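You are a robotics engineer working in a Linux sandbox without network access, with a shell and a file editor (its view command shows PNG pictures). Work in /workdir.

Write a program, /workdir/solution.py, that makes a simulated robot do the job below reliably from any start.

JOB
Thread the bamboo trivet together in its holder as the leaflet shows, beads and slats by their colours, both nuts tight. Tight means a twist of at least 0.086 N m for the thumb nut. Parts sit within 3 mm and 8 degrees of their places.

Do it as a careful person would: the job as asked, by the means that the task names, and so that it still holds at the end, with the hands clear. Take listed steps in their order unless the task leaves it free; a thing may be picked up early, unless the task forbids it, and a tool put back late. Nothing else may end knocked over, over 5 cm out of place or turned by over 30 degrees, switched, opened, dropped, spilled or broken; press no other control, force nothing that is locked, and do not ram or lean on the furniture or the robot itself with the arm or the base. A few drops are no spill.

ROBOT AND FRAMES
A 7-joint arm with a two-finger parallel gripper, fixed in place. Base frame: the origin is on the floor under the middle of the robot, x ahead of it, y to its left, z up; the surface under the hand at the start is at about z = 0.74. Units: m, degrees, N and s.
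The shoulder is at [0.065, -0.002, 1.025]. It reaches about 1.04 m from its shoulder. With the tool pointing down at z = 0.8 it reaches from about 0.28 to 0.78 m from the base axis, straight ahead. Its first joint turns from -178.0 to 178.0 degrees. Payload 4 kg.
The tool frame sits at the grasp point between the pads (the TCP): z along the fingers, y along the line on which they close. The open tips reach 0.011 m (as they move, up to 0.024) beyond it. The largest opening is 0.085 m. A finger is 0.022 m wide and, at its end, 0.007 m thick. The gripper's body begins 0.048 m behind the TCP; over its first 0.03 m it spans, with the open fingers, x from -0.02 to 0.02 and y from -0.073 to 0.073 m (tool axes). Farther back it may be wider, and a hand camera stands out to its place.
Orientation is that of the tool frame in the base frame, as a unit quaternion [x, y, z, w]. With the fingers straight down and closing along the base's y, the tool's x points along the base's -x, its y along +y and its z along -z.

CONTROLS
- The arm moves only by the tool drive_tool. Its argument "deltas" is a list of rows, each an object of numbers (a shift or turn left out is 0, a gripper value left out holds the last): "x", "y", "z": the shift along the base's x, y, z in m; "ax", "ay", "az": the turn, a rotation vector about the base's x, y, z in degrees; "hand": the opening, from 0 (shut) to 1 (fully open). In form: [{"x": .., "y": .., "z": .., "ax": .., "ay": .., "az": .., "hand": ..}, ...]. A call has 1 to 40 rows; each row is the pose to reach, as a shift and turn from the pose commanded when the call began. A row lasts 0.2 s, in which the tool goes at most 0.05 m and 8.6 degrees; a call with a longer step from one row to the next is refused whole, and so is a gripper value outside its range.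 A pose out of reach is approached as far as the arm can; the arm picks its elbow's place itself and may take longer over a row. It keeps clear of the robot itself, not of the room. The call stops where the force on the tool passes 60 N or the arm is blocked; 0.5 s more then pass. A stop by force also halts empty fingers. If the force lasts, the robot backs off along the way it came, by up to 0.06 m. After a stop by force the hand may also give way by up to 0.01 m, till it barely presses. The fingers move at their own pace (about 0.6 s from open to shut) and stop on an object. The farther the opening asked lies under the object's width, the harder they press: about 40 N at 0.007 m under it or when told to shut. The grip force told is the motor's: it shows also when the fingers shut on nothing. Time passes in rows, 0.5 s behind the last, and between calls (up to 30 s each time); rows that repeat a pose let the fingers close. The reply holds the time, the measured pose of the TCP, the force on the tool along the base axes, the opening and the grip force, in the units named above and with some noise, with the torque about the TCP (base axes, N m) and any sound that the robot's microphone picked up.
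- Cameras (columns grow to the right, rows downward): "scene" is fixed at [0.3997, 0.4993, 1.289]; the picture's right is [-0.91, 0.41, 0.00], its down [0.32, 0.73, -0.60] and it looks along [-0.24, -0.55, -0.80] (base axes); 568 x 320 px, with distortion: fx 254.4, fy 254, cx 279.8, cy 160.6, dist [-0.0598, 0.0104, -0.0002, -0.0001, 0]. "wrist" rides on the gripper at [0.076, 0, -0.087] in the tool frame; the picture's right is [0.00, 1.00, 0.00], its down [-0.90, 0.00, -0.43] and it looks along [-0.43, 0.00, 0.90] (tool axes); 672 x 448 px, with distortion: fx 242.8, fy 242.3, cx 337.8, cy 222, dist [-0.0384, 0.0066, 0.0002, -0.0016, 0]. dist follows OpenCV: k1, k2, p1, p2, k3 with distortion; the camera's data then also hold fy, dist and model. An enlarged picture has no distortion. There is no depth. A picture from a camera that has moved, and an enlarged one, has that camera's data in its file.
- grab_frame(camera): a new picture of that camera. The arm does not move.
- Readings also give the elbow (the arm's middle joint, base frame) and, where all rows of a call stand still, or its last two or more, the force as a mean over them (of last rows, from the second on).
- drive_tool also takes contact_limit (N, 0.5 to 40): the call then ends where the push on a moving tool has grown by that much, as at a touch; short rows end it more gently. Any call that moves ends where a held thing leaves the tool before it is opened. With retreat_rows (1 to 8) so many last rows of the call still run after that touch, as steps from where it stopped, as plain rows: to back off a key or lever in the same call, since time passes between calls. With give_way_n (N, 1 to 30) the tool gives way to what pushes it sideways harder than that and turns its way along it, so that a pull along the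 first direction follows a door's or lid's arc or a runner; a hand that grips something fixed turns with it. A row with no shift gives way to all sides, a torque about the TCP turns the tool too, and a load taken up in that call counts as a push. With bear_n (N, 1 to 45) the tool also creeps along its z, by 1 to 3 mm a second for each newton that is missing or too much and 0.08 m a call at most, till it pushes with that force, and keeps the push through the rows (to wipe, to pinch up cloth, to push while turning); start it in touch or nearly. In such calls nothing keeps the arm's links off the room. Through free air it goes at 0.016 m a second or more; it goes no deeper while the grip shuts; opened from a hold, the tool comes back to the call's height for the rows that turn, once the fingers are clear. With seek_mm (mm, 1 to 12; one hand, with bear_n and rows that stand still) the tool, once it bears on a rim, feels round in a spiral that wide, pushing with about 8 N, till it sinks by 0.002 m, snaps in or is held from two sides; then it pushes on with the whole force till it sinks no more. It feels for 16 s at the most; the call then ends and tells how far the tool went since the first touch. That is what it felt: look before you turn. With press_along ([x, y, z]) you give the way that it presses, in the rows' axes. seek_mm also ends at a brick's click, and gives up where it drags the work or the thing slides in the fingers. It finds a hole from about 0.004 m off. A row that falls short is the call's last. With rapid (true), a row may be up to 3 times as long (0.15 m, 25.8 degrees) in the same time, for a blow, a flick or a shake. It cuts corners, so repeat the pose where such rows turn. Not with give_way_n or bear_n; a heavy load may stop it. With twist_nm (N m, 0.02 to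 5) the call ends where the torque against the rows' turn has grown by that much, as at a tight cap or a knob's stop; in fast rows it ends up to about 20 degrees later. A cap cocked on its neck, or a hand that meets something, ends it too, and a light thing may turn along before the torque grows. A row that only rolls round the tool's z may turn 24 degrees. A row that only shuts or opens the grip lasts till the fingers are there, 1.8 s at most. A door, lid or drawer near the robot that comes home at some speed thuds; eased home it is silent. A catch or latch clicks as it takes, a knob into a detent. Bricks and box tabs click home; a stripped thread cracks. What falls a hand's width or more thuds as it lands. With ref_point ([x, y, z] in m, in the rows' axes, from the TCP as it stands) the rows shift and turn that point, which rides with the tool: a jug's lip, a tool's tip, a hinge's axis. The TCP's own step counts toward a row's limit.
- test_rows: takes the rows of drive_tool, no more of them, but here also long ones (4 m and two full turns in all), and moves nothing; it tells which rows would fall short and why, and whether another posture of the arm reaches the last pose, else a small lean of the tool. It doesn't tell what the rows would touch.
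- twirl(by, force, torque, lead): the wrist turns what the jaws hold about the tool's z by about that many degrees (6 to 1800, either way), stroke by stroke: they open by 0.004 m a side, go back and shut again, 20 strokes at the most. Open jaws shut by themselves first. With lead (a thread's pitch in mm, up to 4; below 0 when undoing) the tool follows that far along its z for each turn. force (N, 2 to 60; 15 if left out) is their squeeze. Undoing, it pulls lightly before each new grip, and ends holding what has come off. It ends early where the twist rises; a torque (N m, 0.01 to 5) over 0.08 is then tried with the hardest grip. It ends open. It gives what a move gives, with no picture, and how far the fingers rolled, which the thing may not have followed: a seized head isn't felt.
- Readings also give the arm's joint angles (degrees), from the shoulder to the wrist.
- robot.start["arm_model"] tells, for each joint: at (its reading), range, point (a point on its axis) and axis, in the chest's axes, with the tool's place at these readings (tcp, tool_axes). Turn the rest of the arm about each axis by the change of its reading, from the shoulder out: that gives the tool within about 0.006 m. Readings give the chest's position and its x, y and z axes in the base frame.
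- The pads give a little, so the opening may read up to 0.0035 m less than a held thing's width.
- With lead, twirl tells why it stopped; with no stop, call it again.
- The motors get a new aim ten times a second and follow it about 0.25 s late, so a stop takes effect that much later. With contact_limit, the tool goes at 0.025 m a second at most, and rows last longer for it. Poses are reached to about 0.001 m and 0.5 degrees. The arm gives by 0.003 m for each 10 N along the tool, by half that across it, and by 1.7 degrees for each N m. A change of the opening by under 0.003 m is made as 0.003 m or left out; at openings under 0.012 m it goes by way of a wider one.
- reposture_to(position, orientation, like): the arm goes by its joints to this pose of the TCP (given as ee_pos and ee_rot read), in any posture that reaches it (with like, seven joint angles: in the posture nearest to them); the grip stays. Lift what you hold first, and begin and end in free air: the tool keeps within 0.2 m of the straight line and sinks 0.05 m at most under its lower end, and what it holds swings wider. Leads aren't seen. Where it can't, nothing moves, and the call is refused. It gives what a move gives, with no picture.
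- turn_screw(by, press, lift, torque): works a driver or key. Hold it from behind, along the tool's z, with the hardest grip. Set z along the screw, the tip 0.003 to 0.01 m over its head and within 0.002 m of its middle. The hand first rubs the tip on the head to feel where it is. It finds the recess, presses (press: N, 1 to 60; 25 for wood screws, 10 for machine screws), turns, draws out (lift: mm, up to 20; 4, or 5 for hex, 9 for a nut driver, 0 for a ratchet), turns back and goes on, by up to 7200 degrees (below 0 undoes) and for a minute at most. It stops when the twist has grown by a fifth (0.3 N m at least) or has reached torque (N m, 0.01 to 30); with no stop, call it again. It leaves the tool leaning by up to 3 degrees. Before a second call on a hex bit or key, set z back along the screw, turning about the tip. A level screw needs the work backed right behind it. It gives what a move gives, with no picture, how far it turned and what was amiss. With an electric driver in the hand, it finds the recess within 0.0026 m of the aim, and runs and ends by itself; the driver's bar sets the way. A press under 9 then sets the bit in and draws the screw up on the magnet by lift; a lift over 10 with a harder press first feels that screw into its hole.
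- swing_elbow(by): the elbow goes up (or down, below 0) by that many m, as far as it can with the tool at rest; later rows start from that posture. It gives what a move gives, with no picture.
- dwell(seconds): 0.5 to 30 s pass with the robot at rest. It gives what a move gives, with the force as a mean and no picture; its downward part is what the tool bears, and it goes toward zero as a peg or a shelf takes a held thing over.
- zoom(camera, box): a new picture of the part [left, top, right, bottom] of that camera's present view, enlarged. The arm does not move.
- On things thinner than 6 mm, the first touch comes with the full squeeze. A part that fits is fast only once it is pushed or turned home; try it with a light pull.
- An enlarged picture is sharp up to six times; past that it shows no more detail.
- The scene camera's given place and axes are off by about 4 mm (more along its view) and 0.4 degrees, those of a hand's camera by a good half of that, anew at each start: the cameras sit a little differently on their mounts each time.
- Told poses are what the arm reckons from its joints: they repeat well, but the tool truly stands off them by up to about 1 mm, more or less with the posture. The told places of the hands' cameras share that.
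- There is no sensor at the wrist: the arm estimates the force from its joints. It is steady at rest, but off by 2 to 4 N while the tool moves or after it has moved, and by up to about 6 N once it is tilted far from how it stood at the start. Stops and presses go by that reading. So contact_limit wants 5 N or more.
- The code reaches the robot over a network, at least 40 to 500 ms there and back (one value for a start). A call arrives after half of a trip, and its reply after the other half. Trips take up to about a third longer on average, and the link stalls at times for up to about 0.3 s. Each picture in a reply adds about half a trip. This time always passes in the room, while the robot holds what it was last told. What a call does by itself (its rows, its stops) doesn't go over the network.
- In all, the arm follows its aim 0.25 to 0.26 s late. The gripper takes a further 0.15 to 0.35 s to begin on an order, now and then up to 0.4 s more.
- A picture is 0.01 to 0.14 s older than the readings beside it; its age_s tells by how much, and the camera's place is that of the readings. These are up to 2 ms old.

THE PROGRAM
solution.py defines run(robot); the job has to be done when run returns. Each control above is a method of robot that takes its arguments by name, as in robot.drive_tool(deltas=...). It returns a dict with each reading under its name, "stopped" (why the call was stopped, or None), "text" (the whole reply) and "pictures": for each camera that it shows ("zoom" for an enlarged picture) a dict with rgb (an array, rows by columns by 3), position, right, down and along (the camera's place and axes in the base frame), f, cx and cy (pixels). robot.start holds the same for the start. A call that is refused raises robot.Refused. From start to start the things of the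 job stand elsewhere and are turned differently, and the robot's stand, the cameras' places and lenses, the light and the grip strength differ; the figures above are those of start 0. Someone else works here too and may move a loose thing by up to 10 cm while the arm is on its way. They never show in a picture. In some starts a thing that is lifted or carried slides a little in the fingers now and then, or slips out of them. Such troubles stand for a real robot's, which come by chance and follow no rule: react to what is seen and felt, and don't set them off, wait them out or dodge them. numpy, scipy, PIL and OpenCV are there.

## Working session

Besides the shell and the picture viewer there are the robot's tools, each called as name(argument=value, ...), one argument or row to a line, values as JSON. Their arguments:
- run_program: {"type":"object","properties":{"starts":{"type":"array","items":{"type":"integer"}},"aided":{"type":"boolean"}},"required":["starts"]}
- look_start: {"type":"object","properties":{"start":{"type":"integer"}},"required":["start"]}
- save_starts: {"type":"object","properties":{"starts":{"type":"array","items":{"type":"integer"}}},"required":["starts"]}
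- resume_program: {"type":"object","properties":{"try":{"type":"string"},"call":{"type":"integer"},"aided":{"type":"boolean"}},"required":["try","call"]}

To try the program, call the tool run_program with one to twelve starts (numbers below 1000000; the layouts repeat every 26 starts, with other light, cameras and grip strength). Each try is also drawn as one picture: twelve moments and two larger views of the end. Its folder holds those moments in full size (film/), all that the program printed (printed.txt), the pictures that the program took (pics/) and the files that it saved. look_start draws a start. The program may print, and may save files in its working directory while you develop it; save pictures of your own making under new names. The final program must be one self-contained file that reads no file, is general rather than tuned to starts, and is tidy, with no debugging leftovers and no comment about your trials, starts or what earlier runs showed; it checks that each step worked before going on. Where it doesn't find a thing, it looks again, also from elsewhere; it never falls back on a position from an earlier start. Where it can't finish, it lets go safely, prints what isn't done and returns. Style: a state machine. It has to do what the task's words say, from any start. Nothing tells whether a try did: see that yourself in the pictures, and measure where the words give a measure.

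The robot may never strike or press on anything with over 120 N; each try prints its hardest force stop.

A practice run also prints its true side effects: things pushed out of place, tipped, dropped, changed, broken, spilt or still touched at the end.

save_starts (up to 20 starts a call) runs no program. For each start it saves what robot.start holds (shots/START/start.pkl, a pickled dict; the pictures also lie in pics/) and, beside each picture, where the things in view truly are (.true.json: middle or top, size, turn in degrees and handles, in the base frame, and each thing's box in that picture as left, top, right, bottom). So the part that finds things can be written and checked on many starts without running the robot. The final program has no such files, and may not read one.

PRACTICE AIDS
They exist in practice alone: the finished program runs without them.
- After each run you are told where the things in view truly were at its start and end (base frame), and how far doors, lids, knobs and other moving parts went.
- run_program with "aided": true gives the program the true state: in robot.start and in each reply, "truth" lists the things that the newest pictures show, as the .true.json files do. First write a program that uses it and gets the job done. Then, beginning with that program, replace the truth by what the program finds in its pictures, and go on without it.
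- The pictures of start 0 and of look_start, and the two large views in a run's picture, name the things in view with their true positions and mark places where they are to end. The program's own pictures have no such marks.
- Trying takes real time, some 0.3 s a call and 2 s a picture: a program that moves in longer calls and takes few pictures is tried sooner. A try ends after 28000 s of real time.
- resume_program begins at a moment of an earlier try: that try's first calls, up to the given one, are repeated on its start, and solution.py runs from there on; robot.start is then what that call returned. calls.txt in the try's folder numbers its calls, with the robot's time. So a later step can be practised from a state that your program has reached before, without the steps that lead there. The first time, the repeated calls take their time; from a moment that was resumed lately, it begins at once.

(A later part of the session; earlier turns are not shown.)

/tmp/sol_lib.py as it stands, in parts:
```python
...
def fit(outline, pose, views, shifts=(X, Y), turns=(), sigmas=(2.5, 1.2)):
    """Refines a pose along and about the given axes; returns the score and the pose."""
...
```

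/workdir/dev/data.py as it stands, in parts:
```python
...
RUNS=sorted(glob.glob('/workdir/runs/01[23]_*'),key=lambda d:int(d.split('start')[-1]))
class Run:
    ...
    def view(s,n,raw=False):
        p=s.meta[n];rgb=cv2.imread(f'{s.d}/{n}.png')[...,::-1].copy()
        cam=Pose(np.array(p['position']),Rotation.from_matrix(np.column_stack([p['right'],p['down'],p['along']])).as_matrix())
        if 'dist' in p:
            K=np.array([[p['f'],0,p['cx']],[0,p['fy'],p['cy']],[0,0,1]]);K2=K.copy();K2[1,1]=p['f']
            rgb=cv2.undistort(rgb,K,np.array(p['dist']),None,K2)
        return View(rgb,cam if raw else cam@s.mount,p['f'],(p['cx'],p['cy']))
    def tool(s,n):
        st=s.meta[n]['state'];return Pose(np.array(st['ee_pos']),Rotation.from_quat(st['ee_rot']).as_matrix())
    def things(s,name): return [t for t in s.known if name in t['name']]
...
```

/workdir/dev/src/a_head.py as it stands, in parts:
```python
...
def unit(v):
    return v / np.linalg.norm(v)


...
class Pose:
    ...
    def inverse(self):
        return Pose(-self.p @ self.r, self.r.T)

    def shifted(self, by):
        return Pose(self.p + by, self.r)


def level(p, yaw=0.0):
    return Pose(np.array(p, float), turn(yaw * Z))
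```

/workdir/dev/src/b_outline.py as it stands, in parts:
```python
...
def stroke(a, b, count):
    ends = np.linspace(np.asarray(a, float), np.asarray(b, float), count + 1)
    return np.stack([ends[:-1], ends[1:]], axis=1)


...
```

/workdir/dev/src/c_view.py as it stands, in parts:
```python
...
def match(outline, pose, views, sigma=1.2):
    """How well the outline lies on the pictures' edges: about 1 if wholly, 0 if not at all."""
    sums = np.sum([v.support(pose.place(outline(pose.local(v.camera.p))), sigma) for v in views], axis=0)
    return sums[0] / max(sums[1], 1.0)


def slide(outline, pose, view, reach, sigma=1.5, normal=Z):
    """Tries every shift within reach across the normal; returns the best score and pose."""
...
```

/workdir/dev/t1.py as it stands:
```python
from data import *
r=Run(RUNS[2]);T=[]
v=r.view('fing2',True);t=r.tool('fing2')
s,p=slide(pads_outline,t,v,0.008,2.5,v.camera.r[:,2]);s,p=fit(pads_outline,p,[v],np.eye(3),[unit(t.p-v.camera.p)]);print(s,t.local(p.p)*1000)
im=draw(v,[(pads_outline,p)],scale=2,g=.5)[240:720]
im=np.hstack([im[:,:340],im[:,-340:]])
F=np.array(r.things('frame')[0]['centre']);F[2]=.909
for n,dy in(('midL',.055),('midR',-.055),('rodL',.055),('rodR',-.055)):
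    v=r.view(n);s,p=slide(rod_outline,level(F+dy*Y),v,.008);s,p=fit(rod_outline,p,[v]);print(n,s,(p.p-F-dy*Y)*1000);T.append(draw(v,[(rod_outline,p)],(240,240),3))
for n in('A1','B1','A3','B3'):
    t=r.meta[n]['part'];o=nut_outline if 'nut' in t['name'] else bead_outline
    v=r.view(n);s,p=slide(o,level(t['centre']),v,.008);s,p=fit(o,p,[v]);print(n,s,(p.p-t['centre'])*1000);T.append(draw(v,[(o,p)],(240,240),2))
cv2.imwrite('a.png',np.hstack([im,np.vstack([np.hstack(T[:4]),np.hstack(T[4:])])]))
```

View /workdir/dev/a.png

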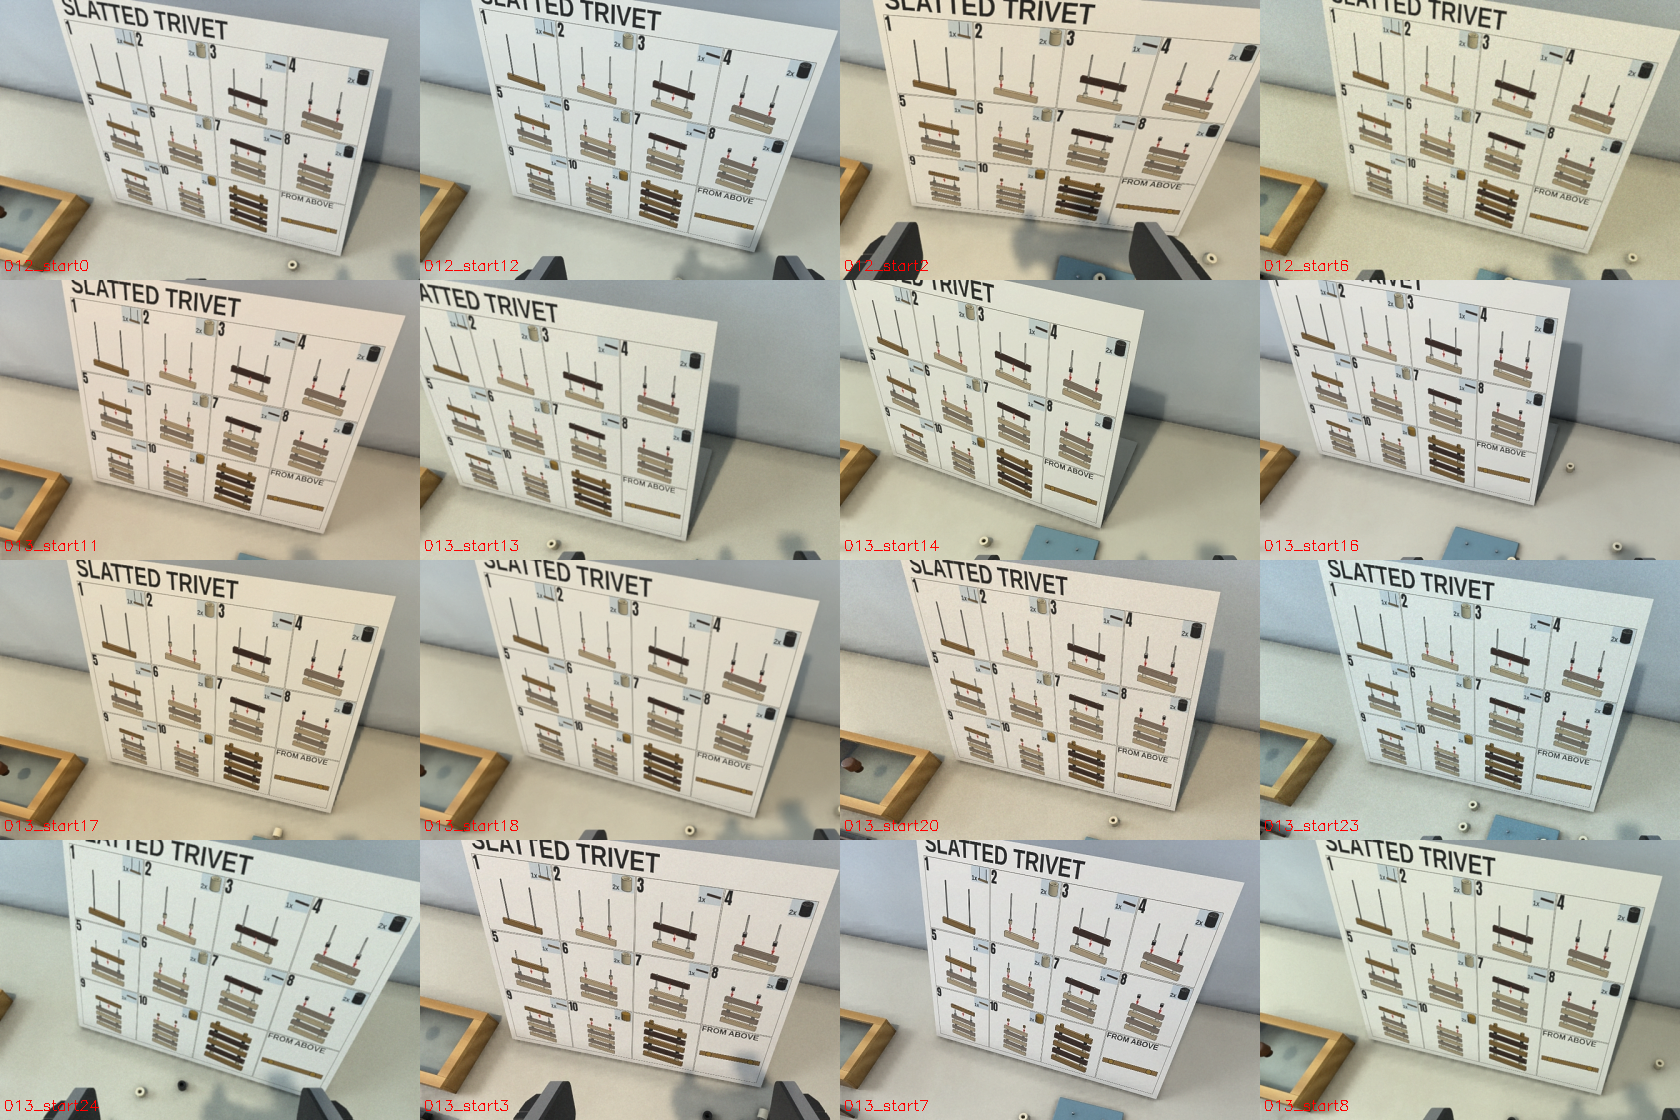

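```bash
cd /workdir/dev; sed -i "s/'A3','B3'/'A2','B2'/" t1.py; rm a.png; python3 t1.py
```

```text
0.5390662103796922 [-0.09 -2.37  0.57]
midL 0.9596473044722998 [3.32 0.62 0.  ]
midR 0.878424827782805 [4.36 5.45 0.  ]
rodL 0.7858849493019205 [1.77 1.65 0.  ]
rodR 0.8014437723232716 [2.08 1.54 0.  ]
A1 0.9193488054540682 [0.38 2.22 0.  ]
B1 0.8227871362182906 [1.52 1.9  0.  ]
A2 0.8886628259693198 [-0.47  1.81  0.  ]
B2 0.7035674190620602 [1.78 1.69 0.  ]
```

View /workdir/dev/a.png

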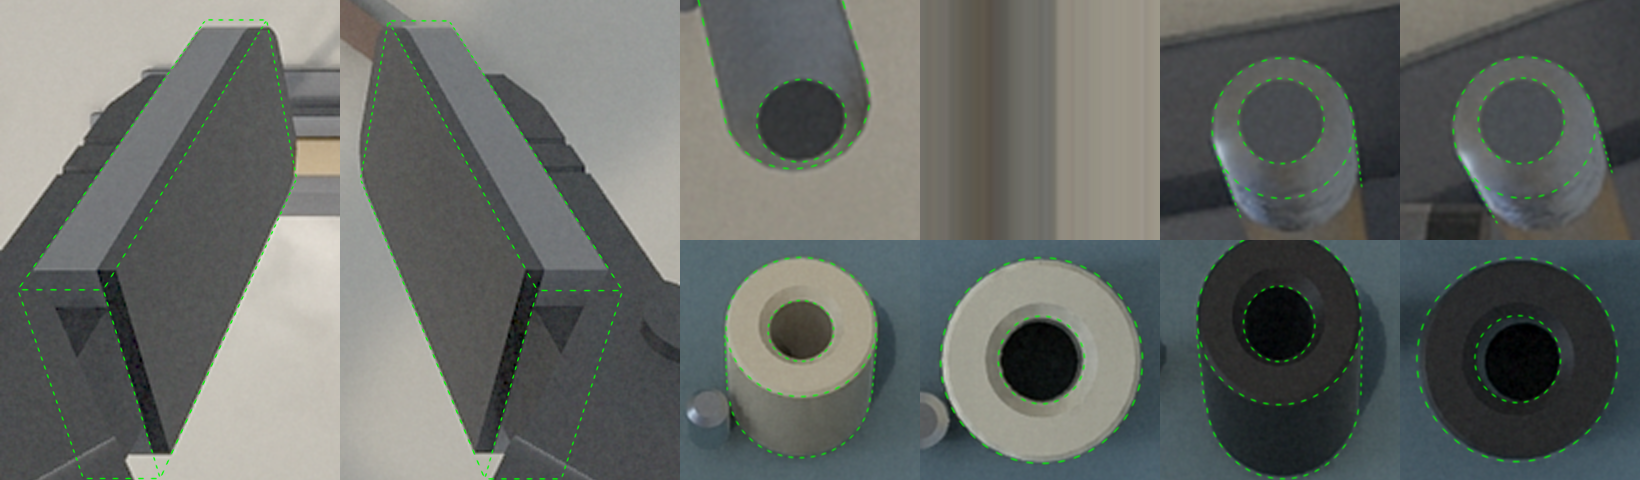

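```bash
cd /workdir/dev; cat > t2.py <<'E'
from data import *
def mk(q):
    zt,zr,yo,ys,xh=np.array(q)/1000
    def o(eye):
        E=[]
        for s in(1,-1):
            E+=[stroke((xh,s*ys,zt),(xh,s*yo,zt),8)]*3+[stroke((xh,s*ys,zr),(xh,s*yo,zr),8),stroke((xh,s*yo,zr),(xh,s*yo,zt-.002),20),stroke((xh,s*ys,zr),(xh,s*ys,zt-.002),20),stroke((-xh,s*.04255,zr),(-xh,s*.04255,zt-.004),20)]
        return np.concatenate(E)
    return o
q=np.array([10.,-24.2,49.2,44.,11.])
R=[Run(d) for d in RUNS];D=[]
for r in R:
    for n in r.meta:
        if n.startswith('fing'): D.append((r,n,r.view(n,True),r.tool(n)))
def cal(o,v,t):
    s,p=slide(o,t,v,0.008,3.5,v.camera.r[:,2]);return fit(o,p,[v],np.eye(3),[unit(t.p-v.camera.p)],(3.5,1.2))
# joint shape fit on one picture with z_rear fixed
r,n,v,t=D[4];s,p=cal(mk(q),v,t)
for sg in(3.5,2,1.2):
    f=lambda u:-match(mk(q+np.r_[u[0],0,u[1:3],0]),p.shifted(u[3:]/1000),[v],sg)
    b=optimize.minimize(f,np.zeros(6),method='Nelder-Mead',options=dict(initial_simplex=np.vstack([np.zeros(6),.3*np.eye(6)]),xatol=.005,maxfev=3000));u=b.x
    q=q+np.r_[u[0],0,u[1:3],0];p=p.shifted(u[3:]/1000);print(q,b.fun)
M={}
for r,n,v,t in D:
    s,p=cal(mk(q),v,t);m=v.camera.inverse()@t@p.inverse()@v.camera
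    print(r.n,n,round(s,2),m.p*1000,Rotation.from_matrix(m.r).as_rotvec(degrees=True),end='\n' if r.n in M else ' | ')
    M[r.n]=(m.p,m.r)
pickle.dump(M,open('mounts.pkl','wb'))
E
python3 t2.py; cat > t3.py <<'E'
from data import *
A=[];b=[]
for d in RUNS:
    r=Run(d);F=np.array(r.things('frame')[0]['centre']);F[2]=.909;out=[];Ar=[];br=[]
    def add(n,v,p,P):
        u=unit(P-v.camera.p);Pr=np.eye(3)-np.outer(u,u);Ar.append(Pr@r.tool(n).r);br.append(Pr@(p-P)*1000)
    for n,dy in(('midL',.055),('rodL',.055),('rodR',-.055)):
        v=r.view(n);s,p=slide(rod_outline,level(F+dy*Y),v,.005);s,p=fit(rod_outline,p,[v]);out.append(f'{s:.2f}{(p.p-F-dy*Y)[:2]*1000}');add(n,v,p.p,F+dy*Y)
    for n in r.meta:
        if n[0] in'A' and r.meta[n]['part']['tilt']<20:
            t=r.meta[n]['part'];o=nut_outline if 'nut' in t['name'] else bead_outline
            P=np.array(t['centre']);P[2]=(.748 if P[2]>.75 else .74)+(.0065 if 'nut' in t['name'] else .007)
            for m in(n,'B'+n[1:]):
                v=r.view(m);s,p=slide(o,level(P),v,.005);s,p=fit(o,p,[v]);add(m,v,p.p,P)
            out.append(f'{t["name"][0]}{s:.2f}{(p.p-P)[:2]*1000}')
    print(r.n,np.linalg.lstsq(np.vstack(Ar),np.hstack(br),rcond=None)[0],*out);A+=Ar;b+=br
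print(np.linalg.lstsq(np.vstack(A),np.hstack(b),rcond=None)[0])
E
python3 t3.py
```

```text
[ 10.22 -24.2   48.94  44.15  11.  ] -0.9957556508252466
[ 10.02 -24.2   48.98  44.04  11.  ] -1.056401117882895
[ 10.06 -24.2   49.04  44.04  11.  ] -1.0377356143879264
0 fing0 0.92 [ 1.32 -2.72  4.44] [ 0.   -0.01 -0.04] | 0 fing3 0.94 [ 1.44 -2.06  4.29] [-0.    0.03  0.1 ]
2 fing0 0.5 [-0.21  0.51  1.03] [-0.    0.01  0.03] | 2 fing3 0.97 [-2.41  1.79  6.73] [ 0. -0. -0.]
3 fing1 1.04 [ 1.92 -0.05 -0.5 ] [-0.    0.04  0.14] | 3 fing2 1.04 [ 2.39  0.04 -0.28] [-0.   -0.02 -0.07]
6 fing0 0.91 [-1.26  1.32  7.48] [-0.    0.03  0.12] | 6 fing3 0.93 [-1.1   1.7   7.32] [0.   0.06 0.2 ]
7 fing1 1.06 [ 1.18 -1.72  3.18] [ 0.   -0.04 -0.16] | 7 fing2 1.06 [ 1.46 -1.6   2.67] [ 0.   -0.05 -0.18]
8 fing1 1.0 [ 0.01 -0.81  4.5 ] [-0.   -0.01 -0.03] | 8 fing2 0.98 [ 0.13 -0.24  4.14] [-0.   -0.05 -0.17]
11 fing1 1.03 [ 2.56 -1.15  3.02] [0.   0.05 0.18] | 11 fing2 0.88 [ 3.02  0.35 -0.36] [0.   0.09 0.34]
12 fing0 1.0 [1.45 0.79 3.89] [0.   0.02 0.06] | 12 fing3 1.02 [1.96 0.34 4.2 ] [0.   0.03 0.09]
13 fing1 1.0 [0.68 0.1  2.9 ] [-0.    0.06  0.22] | 13 fing2 0.98 [0.79 0.45 3.02] [-0.    0.04  0.15]
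14 fing1 0.65 [1.85 1.21 2.13] [-0.02  0.61  2.26] | 14 fing2 1.0 [0.66 0.18 4.92] [ 0.   -0.06 -0.23]
16 fing1 1.06 [ 1.87 -1.46  3.49] [-0.   -0.03 -0.13] | 16 fing2 1.0 [ 2.01 -0.72  3.2 ] [-0.   -0.05 -0.19]
17 fing1 1.03 [ 1.74 -2.29  0.84] [-0.   -0.02 -0.08] | 17 fing2 1.03 [ 1.92 -1.79  0.69] [-0.   -0.02 -0.06]
18 fing1 1.01 [ 2.06 -2.03  3.34] [0.   0.07 0.26] | 18 fing2 1.0 [ 2.18 -1.77  2.31] [0.   0.07 0.25]
20 fing1 1.05 [ 0.43 -1.95  7.48] [ 0.   -0.01 -0.04] | 20 fing2 0.79 [ 0.55  2.86 -0.99] [ 0.   -0.18 -0.64]
23 fing1 1.02 [ 0.28 -1.14 -5.05] [0.   0.03 0.12] | 23 fing2 0.99 [ 0.47  0.09 -3.61] [0.   0.05 0.17]
24 fing1 0.99 [ 0.5  -0.76  0.78] [ 0.   -0.01 -0.04] | 24 fing2 0.95 [ 0.39 -0.4   0.97] [ 0.   -0.04 -0.15]
0 [-2.14 -0.61  3.7 ] 0.94[1.06 1.25] 0.77[1.02 0.47] 0.72[1.2  0.21] c0.71[0.48 1.  ] b0.80[0.44 0.41] t0.78[0.48 0.25]
2 [-0.3  -0.88  3.82] 0.94[ 2.37 -0.39] 0.82[ 1.93 -0.43] 0.82[ 2.2  -0.39] c0.88[1.7  0.95] b0.72[1.61 1.04] t0.72[2.4  0.61]
3 [-0.47  0.14  3.02] 0.96[0.97 0.64] 0.79[ 1.29 -0.64] 0.80[ 1.21 -0.62] c0.84[ 1.51 -0.47] b0.73[ 1.51 -0.67]
6 [-0.42  0.38  3.37] 0.96[0.91 0.61] 0.73[ 1.26 -0.85] 0.73[ 1.16 -0.77] c0.87[ 1.33 -0.53] b0.68[ 2.54 -0.42]
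7 [0.01 0.33 2.9 ] 0.96[-0.5  -1.95] 0.78[ 1.56 -0.73] 0.78[ 1.33 -1.39] c0.83[1.41 0.29] b0.73[1.58 0.47] t0.82[ 1.47 -0.16]
8 [-1.55  0.02  3.35] 0.93[-0.47  0.83] 0.81[ 0.72 -0.08] 0.81[ 0.56 -0.34] c0.73[0.95 0.61] b0.71[ 0.37 -0.15]
11 [-0.88  0.69 -0.42] 0.95[-1.63  2.93] 0.77[-0.68 -0.28] 0.79[-0.83  0.05] c0.94[-0.73 -0.47] b0.87[-0.27 -0.57] t0.91[-0.79 -0.4 ]
12 [0.38 0.06 3.09] 0.95[-0.29 -0.08] 0.79[ 2.11 -0.46] 0.82[ 1.85 -0.73] c0.94[2.25 0.48] b0.79[2.02 1.83]
13 [-0.11  0.12  2.75] 0.93[-0.41 -0.98] 0.77[ 1.25 -0.29] 0.76[ 1.06 -0.98] c0.83[1.65 1.02] b0.71[1.18 0.23] t0.69[0.91 1.  ]
14 [-0.02  0.18  2.6 ] 0.99[ 1.37 -1.19] 0.83[ 1.64 -0.59] 0.82[ 1.39 -0.9 ] c0.80[ 0.94 -0.22] b0.84[1.66 0.76]
16 [0.18 0.7  2.13] 0.95[-0.84  0.57] 0.82[ 1.02 -0.67] 0.82[ 0.63 -0.98] c0.98[ 1.91 -0.02] b0.77[2.04 0.39] t0.73[ 1.89 -0.  ]
17 [0.45 1.3  2.35] 0.95[-1.56 -1.76] 0.80[ 1.   -1.68] 0.77[ 0.68 -2.16] c0.91[ 2.14 -0.64] b0.69[ 1.95 -0.48] t0.79[ 2.3  -0.51]
18 [-0.6   0.21  2.67] 0.95[-0.61  2.28] 0.74[ 0.71 -0.03] 0.69[ 0.79 -0.13] c0.88[1.47 0.29] b0.36[ 2.9  -0.19] t0.39[2.1  0.92]
20 [ 0.28 -0.33 -6.71] 0.68[-0.1   2.45] 0.61[-2.77  0.48] 0.60[-2.53  1.42] c0.79[-3.42 -0.56] b0.78[-4.12 -0.58]
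23 [-2.05  0.64  4.75] 0.95[1.09 1.43] 0.72[ 0.76 -0.59] 0.73[ 0.75 -0.56] c0.62[ 1.59 -0.5 ] b0.63[1.14 0.03] t0.69[ 1.73 -0.34]
24 [-0.45 -0.18  2.47] 0.93[ 1.39 -0.43] 0.74[ 1.63 -0.04] 0.76[ 1.67 -0.12] c0.04[-0.77 -4.66] b0.65[1.73 1.05] t0.81[2.78 0.65]
[-0.52  0.18  2.42]
```

```bash
cd /workdir; ls; ls dev dev/src runs; cat dev/src/a_head.py dev/src/b_outline.py dev/src/c_view.py
```

```text
dev
pics
runs
shots
solution.py
start0
dev:
a.png
b.png
data.py
e1.py
e2.py
e3.py
e4.py
layouts.png
m.py
mounts.pkl
scenes0.png
scenes1.png
scenes2.png
src
survey.py
survey2.py
t1.py
t2.py
t3.py
wrists0.png
wrists1.png
wrists2.png
xlib.py

dev/src:
a_head.py
b_outline.py
c_view.py

runs:
002_start1
004_start1
005_start1
006_start1
007_start9
008_start9
009_start9
010_start9
011_start9
012_start0
012_start12
012_start2
012_start6
013_start11
013_start13
013_start14
013_start16
013_start17
013_start18
013_start20
013_start23
013_start24
013_start3
013_start7
013_start8
"""Threads the slatted bamboo trivet together in its holder and tightens both thumb nuts.

Everything is found with the wrist camera by fitting the outlines of the known parts to the
pictures. Units are metres, degrees and newtons; poses are given in the robot's base frame.
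"""
from dataclasses import dataclass
from enum import Enum, auto
from itertools import product

import cv2
import numpy as np
from scipy import ndimage, optimize
from scipy.spatial.transform import Rotation

# ------------------------------------------------------------------------------------ the kit

CREAM, BLACK, DARK, PALE, NUT = "cream bead", "black bead", "dark slat", "pale slat", "thumb nut"
LEAFLET_STEPS = (CREAM, DARK, BLACK, PALE, CREAM, DARK, BLACK, PALE, NUT)

TABLE = 0.740
BOARD_TOP = TABLE + 0.008
FRAME_TOP = TABLE + 0.026          # upper face of the slat that carries the rods
ROD_TIP = TABLE + 0.169
ROD_SHOULDER = TABLE + 0.156       # the thread ends here in a small step
ROD_OFFSET = 0.055                 # of either rod, and of a slat's holes, from the middle

X, Y, Z = np.eye(3)


# ----------------------------------------------------------------------------------- geometry

def unit(v):
    return v / np.linalg.norm(v)


def turn(vector):
    """Rotation matrix for a rotation vector in degrees."""
    return cv2.Rodrigues(np.radians(np.asarray(vector, float)))[0]


def heading(v):
    return np.degrees(np.arctan2(v[1], v[0]))


def angle_between(a, b):
    return np.degrees(np.arctan2(np.linalg.norm(np.cross(a, b)), a @ b))


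def wrap(angle, period=360.0):
    return (angle + period / 2) % period - period / 2


def at_height(p, z):
    return np.array([p[0], p[1], z])


def gap(a, b):
    """Level distance between two points."""
    return np.hypot(a[0] - b[0], a[1] - b[1])


@dataclass(eq=False)
class Pose:
    p: np.ndarray
    r: np.ndarray

    def place(self, points):
        return np.asarray(points) @ self.r.T + self.p

    def local(self, points):
        return (np.asarray(points) - self.p) @ self.r

    def __matmul__(self, other):
        return Pose(self.place(other.p), self.r @ other.r)

    def inverse(self):
        return Pose(-self.p @ self.r, self.r.T)

    def shifted(self, by):
        return Pose(self.p + by, self.r)


def level(p, yaw=0.0):
    return Pose(np.array(p, float), turn(yaw * Z))


# ----------------------------------------------------------------------------------- outlines
# An outline function takes the eye's place in the thing's own frame and returns the edges that
# show from there, as an array of short segments (count x 2 ends x 3).

def stroke(a, b, count):
    ends = np.linspace(np.asarray(a, float), np.asarray(b, float), count + 1)
    return np.stack([ends[:-1], ends[1:]], axis=1)


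def ring(radius, z, x=0.0, count=40):
    angles = np.linspace(0, 2 * np.pi, count + 1)
    radius = radius / np.cos(np.pi / count)
    ends = np.column_stack([x + radius * np.cos(angles), radius * np.sin(angles), np.full(count + 1, z)])
    return np.stack([ends[:-1], ends[1:]], axis=1)


def faces_eye(rim, eye):
    middle = rim.mean(axis=1)[:, :2]
    return np.sum((eye[:2] - middle) * middle, axis=1) > 0


def flanks(eye, radius, low, high, count=8):
    """The two lines that bound an upright cylinder's wall."""
    distance = np.hypot(eye[0], eye[1])
    if distance <= 1.5 * radius:
        return []
    angles = np.arctan2(eye[1], eye[0]) + np.array([1, -1]) * np.arccos(radius / distance)
    return [stroke((x, y, low), (x, y, high), count)
            for x, y in zip(radius * np.cos(angles), radius * np.sin(angles))]


def cylinder_edges(eye, radius, half, top_rings=(), bottom_rings=(), rounding=0.00015):
    edges = flanks(eye, radius, -0.9 * half, 0.9 * half)
    rim_radius = radius - rounding * bool(edges)
    for side, rings in ((1, top_rings), (-1, bottom_rings)):
        rim = ring(rim_radius, side * (half - rounding))
        if side * eye[2] > half:
            edges += [rim] + [ring(r, side * (half - depth), count=24) for r, depth in rings]
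        else:
            edges.append(rim[faces_eye(rim, eye)])
    return np.concatenate(edges)


def box_edges(eye, half, centre=(0.0, 0.0, 0.0), spacing=0.003):
    half, eye = np.asarray(half), eye - centre
    edges = [np.zeros((0, 2, 3))]
    for along, (a, b) in enumerate(((1, 2), (0, 2), (0, 1))):
        for sa, sb in product((1, -1), repeat=2):
            if sa * eye[a] > half[a] or sb * eye[b] > half[b]:
                ends = np.zeros((2, 3))
                ends[:, a], ends[:, b], ends[:, along] = sa, sb, (-1, 1)
                edges.append(stroke(*(ends * half + centre), max(6, int(2 * half[along] / spacing))))
    return np.concatenate(edges)


def bead_outline(eye):
    mouth = ((0.0030, 0.001),)
    return cylinder_edges(eye, 0.007, 0.007, mouth, mouth)


def nut_outline(eye):
    return cylinder_edges(eye, 0.0075, 0.0065)


def slat_outline(eye):
    face = 0.010 * np.sign(eye[2])
    holes = [ring(0.0033, face, x, 20) for x in (ROD_OFFSET, -ROD_OFFSET) if abs(eye[2]) > 0.010]
    return np.concatenate([box_edges(eye, (0.079, 0.007, 0.010))] + holes)


def rod_outline(eye):
    """A rod's end, with the origin in the middle of its flat tip."""
    collar = ring(0.0025, -0.0018, count=32)
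    hidden = faces_eye(collar, eye) & (np.hypot(eye[0], eye[1]) > 0.3 * eye[2])
    return np.concatenate([ring(0.0015, 0.0, count=24), collar[~hidden]]
                          + flanks(eye, 0.0025, -0.022, -0.002, 10))


def pads_outline(eye):
    """The fully opened finger pads, in the tool frame."""
    return np.concatenate([box_edges(eye, (0.011, 0.0033, 0.0187), (0.0, side * 0.0458, -0.0077), 0.001)
                           for side in (1, -1)])


# ----------------------------------------------------------------------------------- pictures

def blur(image, sigma):
    return cv2.GaussianBlur(image, (0, 0), sigma)


def pick(image, pixels, outside=0.0):
    """Interpolated values of an image at a list or a grid of (column, row) places."""
    grid = np.ascontiguousarray(pixels if pixels.ndim == 3 else pixels[None], np.float32)
    values = cv2.remap(image, grid, None, cv2.INTER_LINEAR, borderValue=(outside,) * 4)
    return values if pixels.ndim == 3 else values[0]


def slopes(tone, sigma):
    """The three entries of the colour structure tensor."""
    smooth = blur(tone, sigma)
    gx, gy = (cv2.Sobel(smooth, cv2.CV_32F, dx, 1 - dx, scale=1 / 8) for dx in (1, 0))
    return (gx * gx).sum(axis=2), (gy * gy).sum(axis=2), (gx * gy).sum(axis=2)


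class View:
    """A picture without distortion, with the pose of its camera (x right, y down, z ahead)."""

    TO_TONE = np.array([[1 / 3, 1 / 3, 1 / 3], [1, -1, 0], [0, 1, -1]], np.float32)

    def __init__(self, rgb, camera, f, centre):
        self.rgb, self.camera, self.f, self.centre = rgb, camera, f, np.array(centre, float)
        self.size = np.array(rgb.shape[1::-1])
        self.tone = np.log(rgb.astype(np.float32) + 20) @ self.TO_TONE.T   # light, red, yellow
        self._fields = {}

    def project(self, points):
        q = self.camera.local(points)
        return self.f * q[..., :2] / np.maximum(q[..., 2:], 1e-3) + self.centre

    def ray(self, pixel):
        return self.camera.r @ unit(np.append((np.asarray(pixel) - self.centre) / self.f, 1.0))

    def on_plane(self, pixel, point, normal=Z):
        ray = self.ray(pixel)
        return self.camera.p + ray * ((point - self.camera.p) @ normal) / (ray @ normal)

    def holds(self, pixels, margin=2):
        return np.all((pixels >= margin) & (pixels <= self.size - 1 - margin), axis=-1)

    def shows(self, point, radius=0.0):
        return bool(self.holds(self.project(point), 2 + radius / self.pixel_size(point)))

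    def pixel_size(self, point):
        return max(self.camera.local(point)[2], 1e-3) / self.f

    def tones(self, points):
        pixels = self.project(points)
        pixels = pixels[self.holds(pixels)]
        return pick(self.tone, pixels) if len(pixels) else np.zeros((0, 3))

    def field(self, sigma):
        """Edge directions as doubled angles, about one long on clear edges whatever their contrast."""
        if sigma not in self._fields:
            xx, yy, xy = slopes(self.tone, sigma)
            energy = xx + yy
            norm = 0.5 * energy + blur(energy, 2.0 * sigma) + 3.0 * np.percentile(energy[::3, ::3], 40) + 1e-9
            self._fields[sigma] = np.dstack([(xx - yy) / norm, 2 * xy / norm]).astype(np.float32)
        return self._fields[sigma]

    def trace(self, segments):
        """Middles, doubled normal directions and lengths of segments in this picture."""
        ends = self.project(segments)
        dx, dy = (ends[:, 1] - ends[:, 0]).T
        square = dx * dx + dy * dy + 1e-9
        return ends.mean(axis=1), np.column_stack([dy * dy - dx * dx, -2 * dx * dy]) / square[:, None], square ** 0.5

    def support(self, segments, sigma):
        """How much of the segments' length lies on edges, and how much of it is in view."""
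        middles, directions, lengths = self.trace(segments)
        lengths = lengths * self.holds(middles)
        return lengths @ np.sum(pick(self.field(sigma), middles) * directions, axis=1), lengths.sum()


def match(outline, pose, views, sigma=1.2):
    """How well the outline lies on the pictures' edges: about 1 if wholly, 0 if not at all."""
    sums = np.sum([v.support(pose.place(outline(pose.local(v.camera.p))), sigma) for v in views], axis=0)
    return sums[0] / max(sums[1], 1.0)


def slide(outline, pose, view, reach, sigma=1.5, normal=Z):
    """Tries every shift within reach across the normal; returns the best score and pose."""
    middles, directions, lengths = view.trace(pose.place(outline(pose.local(view.camera.p))))
    origin = view.project(pose.p)
    steps = int(np.ceil(reach / view.pixel_size(pose.p)))
    cells = np.round(middles).astype(int)
    low, span = cells.min(axis=0), np.ptp(cells, axis=0) + 1
    stencil = np.zeros((span[1], span[0], 2), np.float32)
    np.add.at(stencil, tuple((cells - low).T[::-1]), directions * (lengths / lengths.sum())[:, None])
    shift = np.float32([[1, 0, steps - low[0]], [0, 1, steps - low[1]]])
    window = cv2.warpAffine(view.field(sigma), shift, tuple(map(int, span + 2 * steps)), flags=cv2.INTER_NEAREST)
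    _, score, _, best = cv2.minMaxLoc(cv2.matchTemplate(window, stencil, cv2.TM_CCORR))
    return score, Pose(view.on_plane(origin + best - steps, pose.p, normal), pose.r)


def fit(outline, pose, views, shifts=(X, Y), turns=(), sigmas=(2.5, 1.2)):
    """Refines a pose along and about the given axes; returns the score and the pose."""
    shifts, turns = np.reshape(shifts, (-1, 3)), np.reshape(turns, (-1, 3))
    count = len(shifts) + len(turns)
    for sigma in sigmas:
        edges = [outline(pose.local(v.camera.p)) for v in views]

        def moved(q, start=pose):
            return Pose(start.p + 0.001 * q[:len(shifts)] @ shifts, turn(q[len(shifts):] @ turns) @ start.r)

        def pixels(q):
            return np.concatenate([v.project(moved(q).place(e[:, 0])) for v, e in zip(views, edges)])

        def misfit(q):
            trial = moved(q * scale)
            sums = np.sum([v.support(trial.place(e), sigma) for v, e in zip(views, edges)], axis=0)
            return -sums[0] / max(sums[1], 1.0)

        rest = pixels(np.zeros(count))
        scale = np.array([sigma / max(np.linalg.norm(pixels(q) - rest, axis=1).mean(), 0.1) for q in np.eye(count)])
        simplex = np.vstack([np.zeros(count), 0.8 * np.eye(count)])
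        best = optimize.minimize(misfit, simplex[0], method="Nelder-Mead",
                                 options={"initial_simplex": simplex, "xatol": 0.04, "fatol": 1e-3})
        pose = moved(best.x * scale)
    return -best.fun, pose
```

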